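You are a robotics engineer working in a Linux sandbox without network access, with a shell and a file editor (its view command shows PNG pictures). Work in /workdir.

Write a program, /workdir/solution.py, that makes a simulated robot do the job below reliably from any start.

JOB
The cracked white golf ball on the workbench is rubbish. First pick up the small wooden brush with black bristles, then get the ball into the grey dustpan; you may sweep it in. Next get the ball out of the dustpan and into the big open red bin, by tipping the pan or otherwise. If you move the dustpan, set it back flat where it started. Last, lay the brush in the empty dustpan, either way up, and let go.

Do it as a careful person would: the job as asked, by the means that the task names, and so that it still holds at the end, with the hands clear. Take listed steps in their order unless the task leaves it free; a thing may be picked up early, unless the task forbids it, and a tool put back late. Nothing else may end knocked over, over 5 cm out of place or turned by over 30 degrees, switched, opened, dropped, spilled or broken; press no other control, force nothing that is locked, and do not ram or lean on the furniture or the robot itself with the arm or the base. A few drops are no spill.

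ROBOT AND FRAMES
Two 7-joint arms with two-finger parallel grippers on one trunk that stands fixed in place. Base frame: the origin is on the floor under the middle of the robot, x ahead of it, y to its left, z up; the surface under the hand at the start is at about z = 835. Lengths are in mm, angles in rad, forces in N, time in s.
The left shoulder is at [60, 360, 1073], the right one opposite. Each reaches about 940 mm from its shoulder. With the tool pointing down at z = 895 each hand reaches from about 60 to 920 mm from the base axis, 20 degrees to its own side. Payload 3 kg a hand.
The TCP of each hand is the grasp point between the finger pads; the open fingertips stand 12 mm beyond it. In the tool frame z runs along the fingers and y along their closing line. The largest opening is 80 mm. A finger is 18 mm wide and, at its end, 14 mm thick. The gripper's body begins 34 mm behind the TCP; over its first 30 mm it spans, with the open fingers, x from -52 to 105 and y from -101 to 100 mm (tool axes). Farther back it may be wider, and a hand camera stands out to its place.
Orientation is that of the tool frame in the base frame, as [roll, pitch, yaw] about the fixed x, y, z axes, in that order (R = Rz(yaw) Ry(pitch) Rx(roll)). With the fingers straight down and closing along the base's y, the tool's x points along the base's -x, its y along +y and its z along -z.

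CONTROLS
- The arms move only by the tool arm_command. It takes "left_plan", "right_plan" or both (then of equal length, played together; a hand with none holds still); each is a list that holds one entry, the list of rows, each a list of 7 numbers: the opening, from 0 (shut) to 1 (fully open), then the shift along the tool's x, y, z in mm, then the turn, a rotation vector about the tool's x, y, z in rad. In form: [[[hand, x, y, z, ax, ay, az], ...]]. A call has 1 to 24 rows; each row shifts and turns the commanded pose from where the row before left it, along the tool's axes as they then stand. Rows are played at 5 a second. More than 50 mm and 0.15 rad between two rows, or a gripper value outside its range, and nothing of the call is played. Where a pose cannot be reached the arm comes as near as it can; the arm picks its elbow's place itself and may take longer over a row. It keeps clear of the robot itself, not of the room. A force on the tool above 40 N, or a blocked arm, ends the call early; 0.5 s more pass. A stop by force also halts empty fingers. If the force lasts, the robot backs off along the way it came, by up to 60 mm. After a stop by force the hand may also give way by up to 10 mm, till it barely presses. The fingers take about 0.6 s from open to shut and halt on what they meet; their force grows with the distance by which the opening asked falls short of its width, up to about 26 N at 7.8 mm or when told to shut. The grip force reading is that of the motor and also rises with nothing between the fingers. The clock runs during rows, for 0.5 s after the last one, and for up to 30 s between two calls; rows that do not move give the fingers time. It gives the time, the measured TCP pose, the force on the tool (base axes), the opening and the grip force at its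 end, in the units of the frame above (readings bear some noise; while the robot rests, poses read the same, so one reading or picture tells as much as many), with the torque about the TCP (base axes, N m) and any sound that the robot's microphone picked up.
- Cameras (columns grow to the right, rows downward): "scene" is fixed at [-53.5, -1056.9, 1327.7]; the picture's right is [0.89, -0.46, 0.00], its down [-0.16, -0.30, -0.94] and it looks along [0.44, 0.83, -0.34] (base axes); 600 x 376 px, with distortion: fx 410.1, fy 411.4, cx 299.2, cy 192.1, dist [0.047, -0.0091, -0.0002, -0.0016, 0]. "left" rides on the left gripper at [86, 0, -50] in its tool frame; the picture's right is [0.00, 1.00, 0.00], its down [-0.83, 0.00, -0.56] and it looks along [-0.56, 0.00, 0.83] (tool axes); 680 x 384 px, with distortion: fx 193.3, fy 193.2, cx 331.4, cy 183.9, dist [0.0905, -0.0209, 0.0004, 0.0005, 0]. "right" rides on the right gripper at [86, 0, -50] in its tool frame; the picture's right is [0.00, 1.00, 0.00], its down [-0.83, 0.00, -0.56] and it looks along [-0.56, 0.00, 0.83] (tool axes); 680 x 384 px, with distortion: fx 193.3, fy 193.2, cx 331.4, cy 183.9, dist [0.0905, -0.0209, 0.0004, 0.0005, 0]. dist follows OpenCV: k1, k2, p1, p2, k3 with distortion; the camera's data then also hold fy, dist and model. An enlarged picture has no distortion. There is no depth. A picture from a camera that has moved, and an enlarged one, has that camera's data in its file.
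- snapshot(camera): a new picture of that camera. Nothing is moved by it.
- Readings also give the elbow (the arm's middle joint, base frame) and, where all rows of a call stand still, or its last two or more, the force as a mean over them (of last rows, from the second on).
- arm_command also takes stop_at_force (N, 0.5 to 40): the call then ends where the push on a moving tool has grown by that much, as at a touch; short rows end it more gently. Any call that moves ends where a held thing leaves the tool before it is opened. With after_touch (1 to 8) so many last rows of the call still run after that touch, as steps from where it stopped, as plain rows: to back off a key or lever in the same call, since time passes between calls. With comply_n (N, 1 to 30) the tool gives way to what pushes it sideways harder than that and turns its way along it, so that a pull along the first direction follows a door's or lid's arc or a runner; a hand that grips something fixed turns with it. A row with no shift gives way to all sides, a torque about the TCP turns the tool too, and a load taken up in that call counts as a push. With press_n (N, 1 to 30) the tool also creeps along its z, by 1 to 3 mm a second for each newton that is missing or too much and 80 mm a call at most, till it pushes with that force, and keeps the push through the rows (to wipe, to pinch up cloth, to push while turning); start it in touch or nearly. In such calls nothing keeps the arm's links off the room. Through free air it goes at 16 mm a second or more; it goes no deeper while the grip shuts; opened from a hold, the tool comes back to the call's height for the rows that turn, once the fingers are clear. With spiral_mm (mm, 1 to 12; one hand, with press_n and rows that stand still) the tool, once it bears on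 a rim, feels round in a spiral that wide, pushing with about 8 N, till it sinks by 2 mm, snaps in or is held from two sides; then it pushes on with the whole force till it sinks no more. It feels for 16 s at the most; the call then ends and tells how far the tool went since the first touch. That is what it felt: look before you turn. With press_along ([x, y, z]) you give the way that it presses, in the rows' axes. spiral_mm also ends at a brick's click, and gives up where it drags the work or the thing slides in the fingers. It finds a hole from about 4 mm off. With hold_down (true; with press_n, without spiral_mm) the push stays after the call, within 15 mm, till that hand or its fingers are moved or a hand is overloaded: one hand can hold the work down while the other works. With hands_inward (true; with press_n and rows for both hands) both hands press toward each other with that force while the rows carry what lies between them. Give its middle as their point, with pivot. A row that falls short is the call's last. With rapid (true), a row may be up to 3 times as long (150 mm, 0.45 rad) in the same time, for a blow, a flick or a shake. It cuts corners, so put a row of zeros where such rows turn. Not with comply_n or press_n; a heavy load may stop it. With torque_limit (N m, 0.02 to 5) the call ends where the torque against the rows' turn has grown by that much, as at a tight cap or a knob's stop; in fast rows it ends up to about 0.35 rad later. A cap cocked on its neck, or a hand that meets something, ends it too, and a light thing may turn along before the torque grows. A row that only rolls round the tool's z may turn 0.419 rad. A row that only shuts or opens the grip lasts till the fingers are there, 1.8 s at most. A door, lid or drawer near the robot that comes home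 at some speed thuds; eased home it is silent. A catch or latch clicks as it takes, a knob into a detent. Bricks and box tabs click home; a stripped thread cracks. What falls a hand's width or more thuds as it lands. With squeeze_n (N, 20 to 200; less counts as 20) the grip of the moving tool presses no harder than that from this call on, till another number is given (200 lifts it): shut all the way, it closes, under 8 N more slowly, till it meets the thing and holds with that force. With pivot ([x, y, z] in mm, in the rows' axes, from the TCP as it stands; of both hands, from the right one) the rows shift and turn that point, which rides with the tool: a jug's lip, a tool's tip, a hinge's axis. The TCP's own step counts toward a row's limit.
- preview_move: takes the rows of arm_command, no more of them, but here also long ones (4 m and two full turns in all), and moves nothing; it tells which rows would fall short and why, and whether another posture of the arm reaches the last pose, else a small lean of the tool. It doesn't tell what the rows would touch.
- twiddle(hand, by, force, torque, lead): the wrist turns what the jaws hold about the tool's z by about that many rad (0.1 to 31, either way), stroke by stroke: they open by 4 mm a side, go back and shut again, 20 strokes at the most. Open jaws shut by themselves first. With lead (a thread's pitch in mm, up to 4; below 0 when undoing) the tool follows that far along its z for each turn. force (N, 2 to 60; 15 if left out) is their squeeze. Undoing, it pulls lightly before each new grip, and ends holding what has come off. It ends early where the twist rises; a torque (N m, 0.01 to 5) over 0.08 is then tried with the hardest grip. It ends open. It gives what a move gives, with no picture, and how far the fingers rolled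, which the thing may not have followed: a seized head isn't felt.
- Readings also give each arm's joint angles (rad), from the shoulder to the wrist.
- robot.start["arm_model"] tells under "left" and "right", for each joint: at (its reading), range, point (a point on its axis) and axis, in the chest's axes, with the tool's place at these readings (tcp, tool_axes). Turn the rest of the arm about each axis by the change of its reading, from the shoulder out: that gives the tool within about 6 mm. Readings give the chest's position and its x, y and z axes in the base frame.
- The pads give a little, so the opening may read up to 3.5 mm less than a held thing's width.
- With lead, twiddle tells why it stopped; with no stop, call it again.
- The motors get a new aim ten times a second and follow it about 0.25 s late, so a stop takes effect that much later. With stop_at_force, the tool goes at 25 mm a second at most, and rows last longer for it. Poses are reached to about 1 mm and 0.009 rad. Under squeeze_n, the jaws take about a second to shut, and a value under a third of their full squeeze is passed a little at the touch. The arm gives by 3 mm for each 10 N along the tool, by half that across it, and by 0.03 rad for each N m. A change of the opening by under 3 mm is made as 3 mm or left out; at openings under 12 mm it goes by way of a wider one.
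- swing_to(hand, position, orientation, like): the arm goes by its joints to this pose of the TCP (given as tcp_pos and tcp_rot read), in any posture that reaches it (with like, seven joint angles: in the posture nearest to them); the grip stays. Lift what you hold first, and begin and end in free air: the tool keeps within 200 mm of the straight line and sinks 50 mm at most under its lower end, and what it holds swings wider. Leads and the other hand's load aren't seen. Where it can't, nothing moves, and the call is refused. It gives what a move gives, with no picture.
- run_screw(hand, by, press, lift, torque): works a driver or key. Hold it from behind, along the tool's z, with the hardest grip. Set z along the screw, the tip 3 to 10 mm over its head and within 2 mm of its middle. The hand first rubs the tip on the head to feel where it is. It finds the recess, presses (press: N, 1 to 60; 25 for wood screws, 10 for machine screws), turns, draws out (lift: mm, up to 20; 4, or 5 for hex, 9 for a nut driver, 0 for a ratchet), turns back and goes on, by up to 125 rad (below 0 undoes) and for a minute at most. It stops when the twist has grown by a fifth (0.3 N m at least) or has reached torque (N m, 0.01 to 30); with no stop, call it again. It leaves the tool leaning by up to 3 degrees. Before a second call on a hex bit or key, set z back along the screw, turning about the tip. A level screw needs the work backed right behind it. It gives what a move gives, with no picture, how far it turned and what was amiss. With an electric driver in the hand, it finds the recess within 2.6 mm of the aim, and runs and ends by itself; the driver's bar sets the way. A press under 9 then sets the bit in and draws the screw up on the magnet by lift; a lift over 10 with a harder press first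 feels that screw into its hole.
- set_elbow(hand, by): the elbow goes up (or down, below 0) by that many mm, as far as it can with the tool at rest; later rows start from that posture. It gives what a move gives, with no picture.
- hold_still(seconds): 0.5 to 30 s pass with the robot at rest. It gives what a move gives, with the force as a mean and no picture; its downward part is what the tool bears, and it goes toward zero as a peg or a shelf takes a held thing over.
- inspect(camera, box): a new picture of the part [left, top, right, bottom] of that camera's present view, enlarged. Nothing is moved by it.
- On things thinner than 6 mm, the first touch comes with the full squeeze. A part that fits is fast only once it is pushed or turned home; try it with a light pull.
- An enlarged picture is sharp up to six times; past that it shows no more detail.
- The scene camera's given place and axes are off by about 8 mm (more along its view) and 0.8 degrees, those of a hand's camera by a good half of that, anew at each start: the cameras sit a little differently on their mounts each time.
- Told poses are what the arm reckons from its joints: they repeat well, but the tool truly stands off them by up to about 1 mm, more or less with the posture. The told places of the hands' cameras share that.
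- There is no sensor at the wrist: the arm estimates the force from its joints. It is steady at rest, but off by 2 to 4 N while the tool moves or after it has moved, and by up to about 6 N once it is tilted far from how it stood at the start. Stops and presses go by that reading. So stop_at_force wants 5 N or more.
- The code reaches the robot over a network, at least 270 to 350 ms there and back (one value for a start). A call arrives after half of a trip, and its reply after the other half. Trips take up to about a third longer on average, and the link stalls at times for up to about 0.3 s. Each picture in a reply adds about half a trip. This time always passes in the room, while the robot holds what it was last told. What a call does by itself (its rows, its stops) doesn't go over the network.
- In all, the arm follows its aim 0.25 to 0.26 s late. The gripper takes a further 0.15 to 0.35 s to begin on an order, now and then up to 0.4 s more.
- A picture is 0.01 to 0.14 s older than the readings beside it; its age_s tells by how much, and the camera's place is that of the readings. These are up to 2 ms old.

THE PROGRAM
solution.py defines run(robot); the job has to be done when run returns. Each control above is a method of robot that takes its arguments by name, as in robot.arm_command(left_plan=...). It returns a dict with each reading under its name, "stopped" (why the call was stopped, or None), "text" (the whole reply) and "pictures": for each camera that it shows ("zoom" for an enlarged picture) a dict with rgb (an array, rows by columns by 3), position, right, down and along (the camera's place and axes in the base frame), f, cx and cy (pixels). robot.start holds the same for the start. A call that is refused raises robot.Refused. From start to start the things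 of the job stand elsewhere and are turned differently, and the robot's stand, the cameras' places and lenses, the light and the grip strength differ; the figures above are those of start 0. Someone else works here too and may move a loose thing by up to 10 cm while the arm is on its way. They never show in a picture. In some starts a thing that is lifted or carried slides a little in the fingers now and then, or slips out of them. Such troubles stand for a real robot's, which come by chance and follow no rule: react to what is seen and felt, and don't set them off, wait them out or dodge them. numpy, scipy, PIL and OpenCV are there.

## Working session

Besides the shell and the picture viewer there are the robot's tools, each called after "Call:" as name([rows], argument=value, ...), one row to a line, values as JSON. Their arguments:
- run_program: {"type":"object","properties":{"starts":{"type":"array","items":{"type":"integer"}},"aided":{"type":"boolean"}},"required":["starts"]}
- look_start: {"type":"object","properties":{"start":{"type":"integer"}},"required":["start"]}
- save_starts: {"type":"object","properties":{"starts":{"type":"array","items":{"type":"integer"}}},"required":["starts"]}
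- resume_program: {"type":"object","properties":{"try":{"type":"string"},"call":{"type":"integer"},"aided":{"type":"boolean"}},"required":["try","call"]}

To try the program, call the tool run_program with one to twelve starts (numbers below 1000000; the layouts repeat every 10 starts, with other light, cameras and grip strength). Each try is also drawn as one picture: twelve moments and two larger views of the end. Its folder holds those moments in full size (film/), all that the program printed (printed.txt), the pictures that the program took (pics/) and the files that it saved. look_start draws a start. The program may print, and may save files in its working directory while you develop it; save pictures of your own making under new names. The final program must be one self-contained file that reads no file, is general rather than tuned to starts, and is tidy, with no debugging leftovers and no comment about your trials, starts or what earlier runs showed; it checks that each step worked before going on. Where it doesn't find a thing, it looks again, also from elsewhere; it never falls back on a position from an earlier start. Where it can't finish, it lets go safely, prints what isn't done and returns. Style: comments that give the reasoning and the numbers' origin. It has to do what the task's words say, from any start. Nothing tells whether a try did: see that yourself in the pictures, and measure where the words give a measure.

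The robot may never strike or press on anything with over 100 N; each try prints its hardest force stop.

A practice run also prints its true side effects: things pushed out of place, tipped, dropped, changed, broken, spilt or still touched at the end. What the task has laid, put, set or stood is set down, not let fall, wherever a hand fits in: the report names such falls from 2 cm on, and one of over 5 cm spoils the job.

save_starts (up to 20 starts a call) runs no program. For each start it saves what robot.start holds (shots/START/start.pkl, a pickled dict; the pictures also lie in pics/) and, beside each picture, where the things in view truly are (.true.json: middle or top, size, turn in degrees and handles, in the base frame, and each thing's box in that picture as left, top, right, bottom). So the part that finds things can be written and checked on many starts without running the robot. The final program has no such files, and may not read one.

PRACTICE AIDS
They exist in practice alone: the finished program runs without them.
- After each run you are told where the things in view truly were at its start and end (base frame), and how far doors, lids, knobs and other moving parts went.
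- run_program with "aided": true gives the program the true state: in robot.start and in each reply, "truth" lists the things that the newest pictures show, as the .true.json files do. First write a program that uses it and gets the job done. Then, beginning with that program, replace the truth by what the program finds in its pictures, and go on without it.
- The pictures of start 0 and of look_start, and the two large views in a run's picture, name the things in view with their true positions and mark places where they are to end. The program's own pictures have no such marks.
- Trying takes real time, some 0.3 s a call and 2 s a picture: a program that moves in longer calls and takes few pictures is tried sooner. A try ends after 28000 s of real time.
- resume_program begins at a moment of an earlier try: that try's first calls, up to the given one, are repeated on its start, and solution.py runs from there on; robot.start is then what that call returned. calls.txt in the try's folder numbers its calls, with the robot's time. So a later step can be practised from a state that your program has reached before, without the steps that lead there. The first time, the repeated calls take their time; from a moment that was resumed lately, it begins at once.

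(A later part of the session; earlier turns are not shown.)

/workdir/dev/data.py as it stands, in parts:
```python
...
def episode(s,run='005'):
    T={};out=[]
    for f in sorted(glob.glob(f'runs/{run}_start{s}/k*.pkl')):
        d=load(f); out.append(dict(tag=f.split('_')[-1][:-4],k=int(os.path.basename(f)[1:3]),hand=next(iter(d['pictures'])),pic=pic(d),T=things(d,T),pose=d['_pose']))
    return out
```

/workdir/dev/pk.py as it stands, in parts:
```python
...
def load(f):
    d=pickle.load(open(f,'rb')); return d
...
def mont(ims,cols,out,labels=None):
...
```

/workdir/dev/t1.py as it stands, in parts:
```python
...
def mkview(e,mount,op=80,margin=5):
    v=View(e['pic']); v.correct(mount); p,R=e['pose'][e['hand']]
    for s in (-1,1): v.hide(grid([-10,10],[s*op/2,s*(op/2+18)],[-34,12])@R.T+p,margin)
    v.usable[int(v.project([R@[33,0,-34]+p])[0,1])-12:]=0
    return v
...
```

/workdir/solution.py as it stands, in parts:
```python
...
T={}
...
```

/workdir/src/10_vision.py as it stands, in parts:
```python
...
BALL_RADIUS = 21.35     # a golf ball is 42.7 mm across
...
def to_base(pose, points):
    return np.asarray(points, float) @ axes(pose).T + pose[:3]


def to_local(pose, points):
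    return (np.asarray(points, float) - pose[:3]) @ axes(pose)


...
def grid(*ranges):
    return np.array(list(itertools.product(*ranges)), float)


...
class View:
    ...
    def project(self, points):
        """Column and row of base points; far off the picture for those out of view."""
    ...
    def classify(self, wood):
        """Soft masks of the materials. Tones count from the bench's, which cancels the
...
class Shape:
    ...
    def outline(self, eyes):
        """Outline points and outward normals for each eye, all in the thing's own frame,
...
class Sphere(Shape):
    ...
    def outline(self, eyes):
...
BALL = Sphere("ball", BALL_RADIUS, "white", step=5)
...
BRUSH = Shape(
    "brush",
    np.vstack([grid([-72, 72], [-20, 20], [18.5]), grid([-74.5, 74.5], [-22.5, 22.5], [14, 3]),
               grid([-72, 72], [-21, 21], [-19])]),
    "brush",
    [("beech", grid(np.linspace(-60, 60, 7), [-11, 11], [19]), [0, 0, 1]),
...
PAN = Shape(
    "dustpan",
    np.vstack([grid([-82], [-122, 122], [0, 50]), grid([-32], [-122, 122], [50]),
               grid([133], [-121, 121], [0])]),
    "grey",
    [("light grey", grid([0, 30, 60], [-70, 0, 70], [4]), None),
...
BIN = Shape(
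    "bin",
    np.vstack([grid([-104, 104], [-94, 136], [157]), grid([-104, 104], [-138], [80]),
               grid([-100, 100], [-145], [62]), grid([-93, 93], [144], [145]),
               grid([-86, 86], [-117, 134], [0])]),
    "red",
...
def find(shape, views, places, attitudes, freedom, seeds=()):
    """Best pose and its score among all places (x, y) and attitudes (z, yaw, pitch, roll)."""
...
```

```bash
cd /workdir; ls; ls dev src runs v | head -100; cat src/10_vision.py
```

```text
dev
pics
runs
shots
solution.py
src
start0
v
dev:
base.py
cal.pkl
data.py
ev.py
fix0_left.npy
fix0_right.npy
fx.pkl
mont.py
pk.py
stats.py
t1.py
tri.py
vis.py

runs:
002_start0
003_start0
004_start0
005_start0
005_start1
005_start10
005_start11
005_start12
005_start2
005_start3
005_start4
005_start5
005_start6
005_start7
005_start8
005_start9

src:
10_vision.py

v:
a.png
m0.png
m2.png
m4.png
m6.png
m8.png
"""Brush in one hand; the other takes the ball to the dustpan and on to the bin.

The job allows any way of getting the ball into the pan and out again, so it is
lifted and set down by hand and the pan never has to move. All things are found
by fitting their outlines to the hand cameras' pictures, after the cameras have
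been calibrated on the bench's own texture. Lengths are in mm, angles in rad.
A pose is [x, y, z, yaw, pitch, roll] in the base frame.
"""
import itertools

import cv2
import numpy as np
from scipy.ndimage import map_coordinates
from scipy.optimize import least_squares
from scipy.spatial import ConvexHull
from scipy.spatial.transform import Rotation

BENCH_GUESS = 835.0     # the given height; the survey measures the true one
BALL_RADIUS = 21.35     # a golf ball is 42.7 mm across


# ---------------------------------------------------------------- geometry

def axes(pose):
    """Rotation matrix of a pose, or of many."""
    return Rotation.from_euler("ZYX", np.asarray(pose)[..., 3:]).as_matrix()


def to_base(pose, points):
    return np.asarray(points, float) @ axes(pose).T + pose[:3]


def to_local(pose, points):
    return (np.asarray(points, float) - pose[:3]) @ axes(pose)


def pose_of(position, rotation):
    return np.r_[position, Rotation.from_matrix(rotation).as_euler("ZYX")]


def unit(vectors):
    return vectors / np.maximum(np.linalg.norm(vectors, axis=-1, keepdims=True), 1e-9)


def grid(*ranges):
    return np.array(list(itertools.product(*ranges)), float)


def ramp(value, low, high):
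    return np.clip((value - low) / (high - low), 0, 1)


# ---------------------------------------------------------------- pictures

class View:
    """One picture of a hand camera, with its geometry and its colours."""

    def __init__(self, picture):
        self.matrix = np.array([[picture["f"], 0, picture["cx"]],
                                [0, picture.get("fy", picture["f"]), picture["cy"]],
                                [0, 0, 1.0]])
        self.dist = np.array(picture.get("dist", np.zeros(5)), float)
        self.told_eye = np.array(picture["position"], float)
        self.told_axes = Rotation.from_matrix(np.column_stack(
            [picture["right"], picture["down"], picture["along"]])).as_matrix()
        self.correct(np.zeros(6))
        # In logarithms, shade and exposure only add a constant to all three channels.
        rgb = np.asarray(picture["rgb"], np.float32)
        self.log = np.log(cv2.GaussianBlur(rgb, (0, 0), 0.8) + 4)
        r, g, b = np.moveaxis(self.log, 2, 0)
        self.tones = np.dstack([(r + g + b) / 3, r - b, 2 * g - r - b, r - g])
        self.usable = np.ones(rgb.shape[:2], np.uint8)
        self.colours = {}

    def correct(self, mount):
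        """Apply the mount's error: a shift and a turn in the camera's own axes."""
        self.eye = self.told_eye + self.told_axes @ mount[:3]
        self.axes = self.told_axes @ Rotation.from_rotvec(mount[3:]).as_matrix()

    def project(self, points):
        """Column and row of base points; far off the picture for those out of view."""
        p = (np.asarray(points, float) - self.eye) @ self.axes
        depth = np.maximum(p[..., 2], 1e-3)
        x, y = p[..., 0] / depth, p[..., 1] / depth
        r2 = x * x + y * y
        k1, k2, p1, p2, k3 = self.dist
        radial = 1 + r2 * (k1 + r2 * (k2 + r2 * k3))
        u = self.matrix[0, 0] * (x * radial + 2 * p1 * x * y + p2 * (r2 + 2 * x * x))
        v = self.matrix[1, 1] * (y * radial + 2 * p2 * x * y + p1 * (r2 + 2 * y * y))
        pixels = np.stack([u, v], -1) + self.matrix[:2, 2]
        pixels[r2 > 4] = -1e4       # past the picture's corners the lens model folds back
        return pixels

    def pixel_size(self, points):
        return np.linalg.norm(points - self.eye, axis=-1) / self.matrix[0, 0]

    def sample(self, images, points):
        """Whether each point is in plain view, and each image's value there."""
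        pixels = self.project(points)
        where = [pixels[..., 1], pixels[..., 0]]
        return [map_coordinates(self.usable, where, order=0) > 0,
                *(map_coordinates(image, where, order=1) for image in images)]

    def hide(self, points, margin=5):
        """Mask out the convex body with these corners, plus a margin in pixels."""
        pixels = self.project(points)
        pixels = pixels[pixels[:, 0] > -1e3].astype(np.int32)
        if len(pixels) > 2:
            outline = cv2.convexHull(pixels)
            cv2.fillConvexPoly(self.usable, outline, 0)
            cv2.polylines(self.usable, [outline], True, 0, 2 * margin)

    def wood_tones(self):
        """Median tones of the bench, the one large orange-brown area in a survey picture."""
        _, warm, yellow, _ = np.moveaxis(self.tones, 2, 0)
        wood = (warm > 0.45) & (np.abs(yellow) < 0.3) & (self.usable > 0)
        return np.median(self.tones[wood if wood.any() else self.usable > 0], axis=0)

    def classify(self, wood):
        """Soft masks of the materials. Tones count from the bench's, which cancels the
        camera's cast and gain; each ramp lies between the two materials' own values."""
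        light, warm, yellow, red = np.moveaxis(self.tones - wood, 2, 0)
        yellow = cv2.GaussianBlur(yellow, (0, 0), 1.0)      # faint, so grain matters
        plain = ramp(np.abs(yellow), 0.4, 0.25)             # neither red nor green nor yellow
        # Warmth: -0.6 for grey and white, -0.3 for glare on the bench, 0 for wood.
        grey = ramp(warm, -0.2, -0.45) * plain
        # Lightness: ball 1.0, pan floor 0.45, pan lip -0.3, bristles below that.
        black = ramp(light, 0.0, -0.3) * ramp(warm, -0.1, -0.35) * plain
        # Yellowness: 0.11 for the brush's back, within 0.05 of zero for the bench's planks.
        beech = ramp(yellow, 0.03, 0.1) * ramp(warm, -0.35, -0.15) * plain
        self.colours = {
            "grey": grey, "black": black, "beech": beech,
            "light grey": grey * ramp(light, -0.2, 0.15),
            "white": grey * ramp(light, 0.0, 1.0),
            "brush": np.maximum(beech, black),
            "red": ramp(red, 0.2, 0.6),                     # bin 0.7 and more, bench 0
            "wood": ramp(warm, -0.45, -0.3) * plain,
        }


# ---------------------------------------------------------------- calibration

def match_patch(patch, window):
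    """Offset of the patch from the window's middle, to a part of a pixel, or None."""
    s = cv2.matchTemplate(window, patch, cv2.TM_CCOEFF_NORMED)
    i, j = np.unravel_index(s.argmax(), s.shape)
    if s[i, j] < 0.85 or min(i, j) == 0 or max(i, j) == len(s) - 1:
        return None
    s9 = s[i - 1:i + 2, j - 1:j + 2]
    cross = (s9[2, 2] + s9[0, 0] - s9[2, 0] - s9[0, 2]) / 4
    bend = -np.array([[s9[2, 1] + s9[0, 1] - 2 * s9[1, 1], cross],
                      [cross, s9[1, 2] + s9[1, 0] - 2 * s9[1, 1]]])
    if np.linalg.eigvalsh(bend)[0] < 0.006:     # a ridge, such as a plank's edge, fixes no point
        return None
    slope = np.array([s9[2, 1] - s9[0, 1], s9[1, 2] - s9[1, 0]]) / 2
    return np.array([i, j]) - len(s) // 2 + np.clip(np.linalg.solve(bend, slope), -1, 1)


def track_marks(views, height, reach):
    """Rays (mark, view, xyz; camera axes) to marks seen thrice or more, and which exist.
    Drawn as plans of the bench the pictures look alike, so plain correlation pairs them."""
    step, half = 1.5, 12        # about one picture pixel; patches of 37 mm
    middle = np.mean([view.eye for view in views], axis=0)
    xs, ys = np.arange(250, 950, step), middle[1] + np.arange(-480, 480, step)
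    plane = np.stack([*np.meshgrid(xs, ys, indexing="ij"), np.full((len(xs), len(ys)), height)], -1)
    span = half + reach
    plans = []
    for view in views:
        seen, light = view.sample([view.tones[..., 0]], plane)
        clear = cv2.erode(seen.astype(np.uint8), np.ones((2 * span + 3,) * 2), borderValue=0)
        plans.append((cv2.GaussianBlur(light, (0, 0), 1.0), clear))
    tracks = []
    for plan, clear in plans:
        marks = cv2.goodFeaturesToTrack(plan, 250, 0.0005, 14, mask=clear, blockSize=13)
        for c, r in ([] if marks is None else marks.reshape(-1, 2).astype(int)):
            patch = plan[r - half:r + half + 1, c - half:c + half + 1]
            track = np.full((len(views), 3), np.nan)
            for k, (other, other_clear) in enumerate(plans):
                window = other[r - span:r + span + 1, c - span:c + span + 1]
                shift = match_patch(patch, window) if other_clear[r, c] else None
                if shift is not None:
                    spot = plane[r, c] + np.r_[shift * step, 0]
                    track[k] = unit(spot - views[k].eye) @ views[k].axes
            if np.isfinite(track[:, 0]).sum() >= 3:
                tracks.append(track)
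    tracks = np.array(tracks).reshape(-1, len(views), 3)
    return np.nan_to_num(tracks), np.isfinite(tracks[..., 0])


def calibrate(views, height, height_known):
    """The mount's error and the bench's height that make the views agree, or None.
    The views are left corrected by that error."""
    # Unknown, the mount (up to 12 mm off) and the bench shift the plans by up to 25 mm.
    rays, seen = track_marks(views, height, reach=6 if height_known else 16)
    if len(rays) < 20:
        return None

    def intersect(mount):
        for view in views:
            view.correct(mount)
        eyes = np.array([view.eye for view in views])
        dirs = np.stack([rays[:, k] @ view.axes.T for k, view in enumerate(views)], 1)
        across = (np.eye(3) - dirs[..., :, None] * dirs[..., None, :]) * seen[..., None, None]
        marks = np.linalg.solve(across.sum(1), np.einsum("nvij,vj->ni", across, eyes)[..., None])
        return marks[:, 2, 0], (unit(marks[:, None, :, 0] - eyes) - dirs)[seen]

    spread = np.array([5, 5, 5, 0.008, 0.008, 0.008])       # the mounts' stated scatter

    def misfit(mount):
        heights, ray_errors = intersect(mount)      # rays are good to 0.3 px, or 0.0015 rad
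        return np.r_[ray_errors.ravel() / 0.0015, mount / spread, (heights - height) * height_known]

    first = views[0]
    start = np.r_[(first.eye - first.told_eye) @ first.told_axes,
                  Rotation.from_matrix(first.told_axes.T @ first.axes).as_rotvec()]
    mount = least_squares(misfit, start, loss="cauchy", x_scale=spread).x
    heights, _ = intersect(mount)
    # More marks lie on the bench than at any one height on the things standing there.
    commonest = heights[(np.abs(heights - heights[:, None]) < 2).sum(1).argmax()]
    return mount, np.median(heights[np.abs(heights - commonest) < 3])


# ---------------------------------------------------------------- shapes

class Shape:
    """A rigid thing: its convex outline, its colour, and patches that tell its sides apart."""

    def __init__(self, name, corners, colour, patches, step, solid=None):
        self.name, self.corners, self.colour, self.step = name, np.array(corners, float), colour, step
        self.patches = patches      # (colour, points, the normal they are seen from)
        hull = ConvexHull(self.corners)
        rows = []
        for i, j in itertools.combinations(range(len(hull.simplices)), 2):
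            ends = np.intersect1d(hull.simplices[i], hull.simplices[j])
            normals = hull.equations[[i, j], :3]
            if len(ends) == 2 and normals[0] @ normals[1] < 0.999:
                a, b = self.corners[ends]
                count = int(round(np.linalg.norm(b - a) / step))
                rows += [[a + (b - a) * (k + 0.5) / count, unit(b - a), *normals] for k in range(count)]
        rows = np.array([row for row in rows if solid is None or solid(row[0])])
        self.points, self.along, self.face_a, self.face_b = np.moveaxis(rows, 1, 0)

    def outline(self, eyes):
        """Outline points and outward normals for each eye, all in the thing's own frame,
        as flat lists with the eye's index. An edge is outline if just one of its faces is seen."""
        rays = self.points - eyes[:, None]
        eye, k = np.nonzero((rays * self.face_a).sum(2) * (rays * self.face_b).sum(2) < 0)
        normals = unit(np.cross(self.along[k], rays[eye, k]))
        outward = np.sign((normals * (self.face_a + self.face_b)[k]).sum(1))
        return eye, self.points[k], normals * outward[:, None]


class Sphere(Shape):
    def __init__(self, name, radius, colour, step):
        self.name, self.radius, self.colour, self.step = name, radius, colour, step
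        self.corners = radius * unit(np.delete(grid(*[[-1, 0, 1]] * 3), 13, axis=0))
        self.patches = [(colour, grid([-7, 7], [-7, 7], [0]), None)]

    def outline(self, eyes):
        turn = np.linspace(0, 2 * np.pi, 36, endpoint=False)[:, None, None]
        sight = unit(eyes)
        across = unit(np.cross(sight, [0.6, 0.8, 0]))
        lean = self.radius / np.linalg.norm(eyes, axis=1, keepdims=True)    # perspective
        ring = np.cos(turn) * across + np.sin(turn) * np.cross(sight, across)
        normals = (ring * np.sqrt(np.maximum(1 - lean ** 2, 0)) + lean * sight).reshape(-1, 3)
        return np.tile(np.arange(len(eyes)), len(turn)), self.radius * normals, normals


# The sizes are the things' own, triangulated from pictures to about 2 mm.
BALL = Sphere("ball", BALL_RADIUS, "white", step=5)

# Origin in the middle, x along it. An 18 mm back with rounded edges on 20 mm bristles.
BRUSH = Shape(
    "brush",
    np.vstack([grid([-72, 72], [-20, 20], [18.5]), grid([-74.5, 74.5], [-22.5, 22.5], [14, 3]),
               grid([-72, 72], [-21, 21], [-19])]),
    "brush",
    [("beech", grid(np.linspace(-60, 60, 7), [-11, 11], [19]), [0, 0, 1]),
     ("black", grid(np.linspace(-60, 60, 7), [-11, 11], [-19]), [0, 0, -1]),
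     *[(colour, grid(np.linspace(-60, 60, 7), [side * 22], [z]), [0, side, 0])
       for side in (-1, 1) for colour, z in (("beech", 10), ("black", -11))]],
    step=9)

# Origin on the bench under the middle of the floor, x towards the dark lip.
PAN = Shape(
    "dustpan",
    np.vstack([grid([-82], [-122, 122], [0, 50]), grid([-32], [-122, 122], [50]),
               grid([133], [-121, 121], [0])]),
    "grey",
    [("light grey", grid([0, 30, 60], [-70, 0, 70], [4]), None),
     ("black", grid([97, 110, 122], [-80, -40, 40, 80], [5]), None),
     ("grey", grid(np.linspace(-190, -100, 6), [0], [50]), None)],
    step=16)

# Origin on the bench under its middle, y from the low front to the back wall.
BIN = Shape(
    "bin",
    np.vstack([grid([-104, 104], [-94, 136], [157]), grid([-104, 104], [-138], [80]),
               grid([-100, 100], [-145], [62]), grid([-93, 93], [144], [145]),
               grid([-86, 86], [-117, 134], [0])]),
    "red",
    [("red", grid([-50, 0, 50], [-80, 0, 80], [70]), None)],
    step=16,
    solid=lambda p: not (abs(p[0]) < 100 and p[1] < 0 and p[2] > 150))     # open at the front


# ---------------------------------------------------------------- fitting

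def score(shape, views, poses, width):
    """How well each pose explains the views, from 0 to 1: the thing's colour has to end
    within `width` of the outline, and the patches have to show their colours."""
    poses = np.atleast_2d(poses)
    n, turns = len(poses), axes(poses)
    contrast, shown, total = np.zeros(n), np.zeros(n), np.zeros(n)
    hits, tries = np.zeros(n), np.zeros(n)
    for view in views:
        eyes = np.einsum("ni,nij->nj", view.eye - poses[:, :3], turns)
        k, points, normals = shape.outline(eyes)
        points = np.einsum("nij,nj->ni", turns[k], points) + poses[k, :3]
        normals = np.einsum("nij,nj->ni", turns[k], normals)
        normals *= np.maximum(width, 2 * view.pixel_size(points))[:, None]      # blur is 2 px
        seen, colour = view.sample([view.colours[shape.colour]], [points - normals, points + normals])
        seen = seen.all(0)
        contrast += np.bincount(k, (colour[0] - colour[1]) * seen, n)
        shown += np.bincount(k, seen, n)
        total += np.bincount(k, minlength=n)
        for name, spots, normal in shape.patches:
            seen, colour = view.sample([view.colours[name]],
                                       np.einsum("nij,kj->nki", turns, spots) + poses[:, None, :3])
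            weight = seen * (1 if normal is None else np.maximum(unit(eyes[:, None] - spots) @ normal, 0))
            hits += (colour * weight).sum(1)
            tries += weight.sum(1)
    # A thing that is less than half in view can't be vouched for in full.
    return np.maximum(contrast, 0) / np.maximum(shown, 0.45 * total + 1) * hits / (tries + 1e-6)


def refine(shape, views, pose, freedom):
    """Pull the outline onto the nearest edges. `freedom` is how far each of the pose's six
    numbers may plausibly be off; it also holds what the pictures leave undecided."""
    freedom = np.asarray(freedom, float)
    free = freedom > 0
    for reach in (1.0, 0.6, 0.3, 0.2):
        found = []
        for view in views:
            _, local, normals = shape.outline(to_local(pose, view.eye)[None])
            points, normals = to_base(pose, local), normals @ axes(pose).T
            pixel = view.pixel_size(points)
            offsets = np.maximum(reach * 1.3 * shape.step, 3 * pixel)[:, None] * np.linspace(-1, 1, 25)
            line = points[:, None] + offsets[..., None] * normals[:, None]
            gap = pixel[:, None, None] * normals[:, None]
            seen, colour, *log = view.sample(
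                [view.colours[shape.colour], *np.moveaxis(view.log, 2, 0)], [line - gap, line + gap])
            # The colour's end tells which edge is meant; the plain step in the picture is
            # sharper, and is all there is where a thing lies on its own kind of colour.
            step = np.linalg.norm([channel[0] - channel[1] for channel in log], axis=0)
            edge = colour[0] - colour[1] + 0.7 * np.tanh(step / 0.5)
            peak = np.maximum(edge - 0.8 * edge.max(1, keepdims=True), 0) * (
                np.abs(np.arange(25) - edge.argmax(1)[:, None]) <= 4)
            good = seen.all((0, 2)) & (edge.max(1) > 0.15)
            shift = (peak * offsets).sum(1) / (peak.sum(1) + 1e-9)
            noise = np.maximum(0.7 * pixel, 0.5) + reach * 0.2 * shape.step
            found.append(np.column_stack(
                [local, normals, (points * normals).sum(1) + shift, noise])[good])
        found = np.vstack(found)
        if len(found) < 8:
            break

        def misfit(change, pose=pose, found=found):
            moved = pose.copy()
            moved[free] += change * freedom[free]
            distance = (to_base(moved, found[:, :3]) * found[:, 3:6]).sum(1) - found[:, 6]
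            return np.r_[distance / found[:, 7], change]

        pose = pose.copy()
        pose[free] += least_squares(misfit, np.zeros(free.sum()), loss="cauchy").x * freedom[free]
    return pose


def find(shape, views, places, attitudes, freedom, seeds=()):
    """Best pose and its score among all places (x, y) and attitudes (z, yaw, pitch, roll)."""
    middles = np.column_stack([places, np.full(
        len(places), attitudes[:, 0].mean() + shape.corners[:, 2].mean())])
    seen, colour = np.array([view.sample([view.colours[shape.colour]], middles)
                             for view in views]).transpose(1, 0, 2)
    likely = (colour * seen).sum(0) / np.maximum(seen.sum(0), 1)
    places = places[np.argsort(-likely)[:min(800, (likely > 0.3).sum())]]
    starts = [np.array(seed, float) for seed in seeds]
    if len(places):
        poses = np.hstack([np.repeat(places, len(attitudes), 0), np.tile(attitudes, (len(places), 1))])
        scores = np.concatenate([score(shape, views, batch, shape.step)
                                 for batch in np.array_split(poses, len(poses) // 2000 + 1)])
        for _ in range(6):      # the best few that differ, since near-symmetries score alike
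            best = poses[scores.argmax()]
            starts.append(best)
            scores[(np.linalg.norm(poses[:, :3] - best[:3], axis=1) < 2.5 * shape.step)
                   & (np.cos(poses[:, 3:] - best[3:]).min(1) > 0.9)] = -1
    if not starts:
        return None, 0.0
    poses = np.array([refine(shape, views, start, freedom) for start in starts])
    scores = score(shape, views, poses, 0.3 * shape.step)
    return poses[scores.argmax()], scores.max()
```

```bash
cd /workdir; cat dev/data.py dev/t1.py dev/pk.py; cat solution.py
```

```text
import sys,os; sys.path.insert(0,'dev')
from pk import *
def things(d,T):
    for t in d['truth']:
        if t['name']=='dustpan':
            a=np.radians(t['yaw'])
            c=np.array(t['top'][:2]) if 'top' in t else np.array(t['centre'][:2])+38*np.array([np.cos(a),np.sin(a)])
            T['pan']=np.array([*c,835,a,0,0])
        for k,n in (('ball','cracked golf ball'),('brush','shoe brush'),('bin','red bin')):
            if t['name']==n: T[k]=np.array([*t['centre'][:2],835 if k=='bin' else t['centre'][2],np.radians(t['yaw']),0,0])
    return dict(T)
def episode(s,run='005'):
    T={};out=[]
    for f in sorted(glob.glob(f'runs/{run}_start{s}/k*.pkl')):
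        d=load(f); out.append(dict(tag=f.split('_')[-1][:-4],k=int(os.path.basename(f)[1:3]),hand=next(iter(d['pictures'])),pic=pic(d),T=things(d,T),pose=d['_pose']))
    return out
from data import *
import time
exec(open('src/10_vision.py').read())
np.set_printoptions(precision=1,suppress=True,linewidth=200)
FLIP=np.diag([-1.,1,-1])
def mkview(e,mount,op=80,margin=5):
    v=View(e['pic']); v.correct(mount); p,R=e['pose'][e['hand']]
    for s in (-1,1): v.hide(grid([-10,10],[s*op/2,s*(op/2+18)],[-34,12])@R.T+p,margin)
    v.usable[int(v.project([R@[33,0,-34]+p])[0,1])-12:]=0
    return v
if __name__=='__main__':
  C={}
  for s in range(13):
    E=episode(s); vs={h:[mkview(e,np.zeros(6),margin=25) for e in E[:8] if e['hand']==h] for h in ('left','right')}
    t=time.time()
    r={h:calibrate(vs[h],835.,False) for h in vs}; z=np.mean([r[h][1] for h in vs])
    r2={h:calibrate(vs[h],z,True) for h in vs}
    print(s,[round(r[h][1],1) for h in vs],[(r[h][0][:3],r2[h][0][:3]) for h in vs],round(time.time()-t,1))
    C[s]=({h:r2[h][0] for h in vs},z,{h:vs[h][0].wood_tones() for h in vs})
  pickle.dump(C,open('dev/cal.pkl','wb'))
import pickle,glob,numpy as np,cv2
def load(f):
    d=pickle.load(open(f,'rb')); return d
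def pic(d): return next(iter(d['pictures'].values()))
def mont(ims,cols,out,labels=None):
    H=max(i.shape[0] for i in ims);W=max(i.shape[1] for i in ims)
    rows=(len(ims)+cols-1)//cols
    M=np.zeros((rows*H,cols*W,3),np.uint8)
    for k,i in enumerate(ims):
        if i.ndim==2: i=np.dstack([i]*3)
        i=np.ascontiguousarray(i).copy()
        if labels: cv2.putText(i,str(labels[k]),(3,12),0,0.42,(255,255,0),1)
        M[k//cols*H:k//cols*H+i.shape[0],k%cols*W:k%cols*W+i.shape[1]]=i
    cv2.imwrite(out,M[:,:,::-1])
import numpy as np, cv2, pickle, time
from scipy.spatial.transform import Rotation as Rot

def down(yaw=0.0, pitch=0.0):
    # yaw 0: camera on the robot's side; pitch>0 turns the camera towards straight down
    return Rot.from_euler('z', yaw).as_matrix() @ Rot.from_euler('y', pitch).as_matrix() @ np.diag([-1.,1,-1])

class Rig:
    def __init__(s, robot):
        s.r=robot; s.last=robot.start; s.grip={'left':1.0,'right':1.0}; s.n=0; s.log=[]
    def pose(s,h):
        return np.array(s.last[h+'_tcp_pos'],float), Rot.from_euler('xyz',s.last[h+'_tcp_rot']).as_matrix()
    def move(s,h,p,R=None,step=40,turn=0.12,**kw):
        p=np.array(p,float)
        while True:
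            p0,R0=s.pose(h)
            if R is None: R=R0
            rv=Rot.from_matrix(R0.T@R).as_rotvec()
            n=int(max(1,np.ceil(np.linalg.norm(p-p0)/step),np.ceil(np.linalg.norm(rv)/turn)))
            rows=[];Rk=R0
            for k in range(min(n,24)):
                rows.append([s.grip[h],*(Rk.T@(p-p0)/n),*(rv/n)])
                Rk=Rk@Rot.from_rotvec(rv/n).as_matrix()
            s.last=s.r.arm_command(**{h+'_plan':[[[float(v) for v in r] for r in rows]]},**kw)
            q,Q=s.pose(h)
            print(h,'->',p.round(1),'err',(q-p).round(1),np.round(Rot.from_matrix(Q.T@R).as_rotvec(),3),s.last['stopped'],s.last[h+'_ft_force'],s.last[h+'_opening'],s.last[h+'_gripper_force'],s.last[h+'_joint angles'],'t',s.last['time_s'],list(s.last.get('pictures',{})))
            if n<=24 or s.last['stopped']: return s.last
    def setgrip(s,h,g,rows=1,**kw):
        s.grip[h]=g
        s.last=s.r.arm_command(**{h+'_plan':[[[g,0,0,0,0,0,0]]*rows]},**kw)
        print('grip',h,g,s.last[h+'_opening'],s.last[h+'_gripper_force'],s.last[h+'_ft_force'],s.last['stopped'],'t',s.last['time_s'])
    def snap(s,c,tag=''):
        r=s.r.snapshot(camera=c); s.keep(r,tag); return r
    def zoom(s,c,box,tag=''):
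        r=s.r.inspect(camera=c,box=box); s.keep(r,tag); return r
    def keep(s,r,tag):
        d=dict(r); d['_pose']={h:s.pose(h) for h in ('left','right')}
        pickle.dump(d,open(f'k{s.n:02d}_{tag}.pkl','wb')); s.n+=1
def truth(r,name):
    t=r.get('truth')
    if isinstance(t,dict): t=t.get('things')
    for x in t or []:
        if x['name']==name: return x

T={}
def see(g,h,tag):
    r=g.snap(h,tag)
    for t in r['truth']:
        if t['name']=='dustpan':
            a=np.radians(t['yaw'])
            T['pan']=(np.array(t['top'][:2]) if 'top' in t else np.array(t['centre'][:2])+38*np.array([np.cos(a),np.sin(a)]),a)
        for k,n in (('ball','cracked golf ball'),('brush','shoe brush'),('bin','red bin')):
            if t['name']==n: T[k]=(np.array(t['centre']),np.radians(t['yaw']),t.get('tilt'))
    print('   see',tag,{k:(v[0].round().tolist(),round(np.degrees(v[1])),*v[2:]) for k,v in T.items()})
def wrap(a,lo): return (a-lo)%np.pi+lo
def run(robot):
    g=Rig(robot)
    for h,s in (('left',1),('right',-1)):
        g.move(h,[450,s*300,1250],down(0,0.25)); see(g,h,h+'A')
    for h,s in (('left',1),('right',-1)):
        g.move(h,[520,s*230,1150],down(-s*0.9,0.0)); see(g,h,h+'B')
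        g.move(h,[480,s*400,1200],down(s*0.9,0.3)); see(g,h,h+'C')
        g.move(h,[520,s*330,1160],down(0,0.6)); see(g,h,h+'D')
    h='right'
    for z in (1020,925):
        c,a,_=T['brush']; a=wrap(a,-1.2)
        g.move(h,[c[0],c[1],z],down(a)); see(g,h,'brush')
    c,a,_=T['brush']; a=wrap(a,-1.2)
    g.move(h,[c[0],c[1],925],down(a))
    g.move(h,[c[0],c[1],864],down(a),stop_at_force=10); see(g,h,'brushat')
    g.setgrip(h,0)
    g.move(h,[c[0],c[1],940],down(a),step=15); see(g,h,'brushheld')
    g.move(h,[450,-560,940],down(a),step=20); see(g,h,'brushheld')
    h='left'
    for z in (1020,915):
        c=T['ball'][0]; g.move(h,[c[0],c[1],z],down(0)); see(g,h,'ball')
    c=T['ball'][0]; g.move(h,[c[0],c[1],915],down(0))
    g.move(h,[c[0],c[1],858],down(0),stop_at_force=10); see(g,h,'ballat')
    g.setgrip(h,0)
    g.move(h,[c[0],c[1],935],down(0),step=15); see(g,h,'ballheld')
    p,a=T['pan']; q=p+15*np.array([np.cos(a),np.sin(a)])
    g.move(h,[q[0],q[1],935],down(-0.3),step=20); see(g,h,'ballheldpan')
    g.move(h,[q[0],q[1],875],down(-0.3),step=15)
    g.move(h,[q[0],q[1],852],down(-0.3),step=2,stop_at_force=6); see(g,h,'balldown')
    g.setgrip(h,1); see(g,h,'ballfree')
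    g.move(h,[q[0],q[1],925],down(-0.3)); see(g,h,'ballpan')
    g.move(h,[q[0],q[1],1020],down(-0.3)); see(g,h,'ballpan')
    c=T['ball'][0]; g.move(h,[c[0],c[1],925],down(-0.3)); see(g,h,'ballpan')
    c=T['ball'][0]; g.move(h,[c[0],c[1],c[2]+2],down(-0.3),stop_at_force=10); g.setgrip(h,0)
    g.move(h,[c[0],c[1],935],down(-0.3),step=15); see(g,h,'ballheld')
    b,a,_=T['bin']; Rz=Rot.from_euler('z',a).as_matrix()
    q=b+Rz@[0,-300,0]; g.move(h,[q[0],q[1],935],down(a),step=20)
    g.move(h,[q[0],q[1],1040],down(a),step=20);  see(g,h,'binheld')
    q=b+Rz@[26,6,0]; g.move(h,[q[0],q[1],1040],down(a),step=20); see(g,h,'binheld')
    g.move(h,[q[0],q[1],960],down(a),stop_at_force=10); see(g,h,'binin')
    g.move(h,[q[0],q[1],890],down(a),stop_at_force=10); see(g,h,'binin')
    g.move(h,[q[0],q[1],856],down(a),step=2,stop_at_force=6); see(g,h,'binin')
    g.setgrip(h,0.75); see(g,h,'binfree')
    g.move(h,[q[0],q[1],1040],down(a),step=15); see(g,h,'binball')
    g.move(h,[450,330,1200],down(0,0.3)); see(g,h,'binball')
    h='right'
    p,a=T['pan']; q=p+15*np.array([np.cos(a),np.sin(a)]); a=wrap(a+np.pi/2,-0.8)
    g.move(h,[q[0],q[1],940],down(a),step=20); see(g,h,'brushpan')
    g.move(h,[q[0],q[1],882],down(a),step=15)
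    g.move(h,[q[0],q[1],858],down(a),step=2,stop_at_force=6); see(g,h,'brushdown')
    g.setgrip(h,1)
    g.move(h,[q[0],q[1],1020],down(a)); see(g,h,'brushfree')
```

```bash
cd /workdir; cat > dev/t2.py <<'EOF'
from t1 import *
import sys
C=pickle.load(open('dev/cal.pkl','rb'))
def prep(s,e,op=80):
    m,z,w=C[s]; v=mkview(e,m[e['hand']],op); v.classify(w[e['hand']]); return v
def err(p,t,sym):
    d=p-t; d[3]=(d[3]+sym/2)%sym-sym/2; return np.r_[d[:3],np.degrees(d[3:])]
if __name__=='__main__':
  for s in range(13):
    E=episode(s); z=C[s][1]; V=[prep(s,e) for e in E[:8]]; T=E[7]['T']
    out=[]
    t=time.time()
    p,q=find(BIN,V,grid(np.arange(200,900,20),np.arange(-750,750,20)),grid([z],np.arange(0,2*np.pi,0.26),[0],[0]),[15,15,0,0.2,0,0])
    print(s,'z',round(z,1),'bin',err(p,T['bin'],2*np.pi)[:4],round(q,2),round(time.time()-t,1),end=' | ');t=time.time()
    p,q=find(PAN,V,grid(np.arange(200,900,16),np.arange(-750,750,16)),grid([z],np.arange(0,2*np.pi,0.2),[0],[0]),[15,15,0,0.2,0,0])
    print('pan',err(p,T['pan'],2*np.pi)[:4],round(q,2),round(time.time()-t,1),end=' | ');t=time.time()
    p,q=find(BRUSH,V,grid(np.arange(200,900,9),np.arange(-750,750,9)),grid([z+19],np.arange(0,np.pi,0.15),[0],[0]),[10,10,0,0.2,0,0])
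    print('brush',err(p,T['brush'],np.pi)[:4],round(q,2),round(time.time()-t,1),end=' | ');t=time.time()
    p,q=find(BALL,V,grid(np.arange(200,900,6),np.arange(-750,750,6)),grid([z+BALL_RADIUS],[0],[0],[0]),[10,10,0,0,0,0])
    print('ball',err(p,T['ball'],np.pi)[:3],round(q,2),round(time.time()-t,1))
EOF
python dev/t2.py
```

```text
0 z 835.0 bin [-1.3  1.6  0.   0.1] 0.9 1.9 | pan [-2.7 -0.9  0.   0.1] 0.83 5.3 | brush [-0.7 -2.5  0.  -2.4] 0.47 3.8 | ball [-1.7 -0.5  0.4] 0.72 0.2
1 z 835.9 bin [0.7 2.5 0.9 0.1] 0.91 1.7 | pan [-1.  -2.   0.9  0.1] 0.89 4.8 | brush [ 0.4 -5.2  0.9 -5.6] 0.35 3.7 | ball [-0.2  0.   1.3] 0.68 0.2
2 z 834.8 bin [-0.5  3.2 -0.2 -0.1] 0.89 1.7 | pan [-2.3 -0.6 -0.2 -0.1] 0.85 4.7 | brush [ 1.5 -4.  -0.2  0.4] 0.55 3.7 | ball [-1.1  0.1  0.1] 0.65 0.2
3 z 833.9 bin [ 1.8  2.8 -1.1 -0.1] 0.93 1.6 | pan [-2.2 -0.5 -1.1 -0.1] 0.86 4.9 | brush [ 0.4 -1.  -1.1  1.2] 0.42 3.8 | ball [-1.   0.1 -0.8] 0.73 0.2
4 z 835.5 bin [-1.8  2.8  0.5  0.1] 0.91 2.0 | pan [-2.5 -0.6  0.5 -0.2] 0.87 5.2 | brush [-1.  -0.2  0.5 -0.1] 0.72 4.2 | ball [-1.7  0.7  0.9] 0.66 0.2
5 z 835.4 bin [ 1.8  2.5  0.4 -0.3] 0.97 2.0 | pan [-0.4  0.9  0.4  0.5] 0.6 5.2 | brush [ 0.7 -1.   0.4 -0.2] 0.7 3.9 | ball [-1.   0.4  0.7] 0.69 0.2
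6 z 835.4 bin [-0.2  1.7  0.4  0. ] 0.91 2.0 | pan [-2.  -0.2  0.4 -0.5] 0.7 5.1 | brush [-0.6 -2.   0.4  0.3] 0.65 3.8 | ball [-1.  -0.8  0.7] 0.66 0.2
7 z 835.3 bin [ 2.   2.   0.3 -0.2] 0.94 1.9 | pan [-1.4 -0.2  0.3 -0.2] 0.69 5.1 | brush [ 0.6  0.7  0.3 -0.1] 0.67 4.0 | ball [ 0.2 -0.5  0.6] 0.68 0.2
8 z 835.2 bin [ 1.2 -0.4  0.2  0.2] 0.81 1.9 | pan [-3.7 -0.2  0.2 -0.2] 0.77 5.3 | brush [-0.6 -3.5  0.2  0.2] 0.46 4.1 | ball [-2.1 -1.3  0.6] 0.56 0.2
9 z 833.0 bin [ 0.9  2.8 -2.  -0. ] 0.94 1.8 | pan [ 1.2 -1.4 -2.   0.6] 0.53 5.5 | brush [32.5  9.  -2.  -0. ] 0.19 4.2 | ball [ 459.5 -206.1   -1.6] 0.49 0.2
10 z 836.4 bin [-2.3  3.9  1.4  0.3] 0.88 2.2 | pan [-3.4 -0.4  1.4  0.1] 0.84 5.4 | brush [-1.5  3.4  1.4 -2.9] 0.43 4.1 | ball [-2.3  1.5  1.7] 0.81 0.2
11 z 834.7 bin [-0.2  1.7 -0.3 -0.2] 0.91 2.1 | pan [-1.9 -0.4 -0.3  0.1] 0.89 5.2 | brush [-1.3 -2.2 -0.3 -6. ] 0.31 4.0 | ball [-1.4  0.2  0.1] 0.65 0.2
12 z 835.0 bin [-1.2  2.4 -0.  -0.1] 0.89 1.9 | pan [-2.9 -0.  -0.  -0. ] 0.82 5.2 | brush [ 2.1 -4.6 -0.   1. ] 0.61 3.9 | ball [-1.9  0.6  0.3] 0.62 0.2
```

```bash
cd /workdir; cat > dev/ov.py <<'EOF'
from t2 import *
def overlay(e,v,items,scale=2,crop=None,img=None):
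    im=np.asarray(e['pic']['rgb']) if img is None else img
    if im.ndim==2: im=np.dstack([(np.clip(im,0,1)*255).astype(np.uint8)]*3)
    im=im.copy(); im[v.usable==0]//=2
    im=cv2.resize(im,None,fx=scale,fy=scale,interpolation=cv2.INTER_CUBIC)
    for sh,p,c in items:
        _,l,n=sh.outline(to_local(p,v.eye)[None])
        for u in v.project(to_base(p,l)):
            cv2.circle(im,tuple(((u+0.5)*scale-0.5).round().astype(int).tolist()),1,c,-1)
    if crop is not None:
        c,(w,h)=crop; u=(v.project([c])[0]*scale).astype(int)
        x0=int(np.clip(u[0]-w//2,0,im.shape[1]-w)); y0=int(np.clip(u[1]-h//2,0,im.shape[0]-h))
        im=im[y0:y0+h,x0:x0+w]
    return im
EOF
cat > dev/t3.py <<'EOF'
from ov import *
ims=[];lab=[]
for s in (9,1,11):
    E=episode(s)
    for k in (1,5,6,7):
        e=E[k]; v=prep(s,e); T=e['T']
        ims.append(overlay(e,v,[(BRUSH,T['brush'],(0,255,0))],4,(T['brush'][:3],(330,260))));lab.append(f"{s} {e['tag']}")
    for k in (1,5,6,7):
        e=E[k]; v=prep(s,e); T=e['T']
        ims.append(overlay(e,v,[(BRUSH,T['brush'],(0,255,0))],4,(T['brush'][:3],(330,260)),img=v.colours['brush']));lab.append(f"{s} {e['tag']}")
mont(ims,4,'v/a.png',lab)
EOF
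python dev/t3.py
```

```text
(no output)
```

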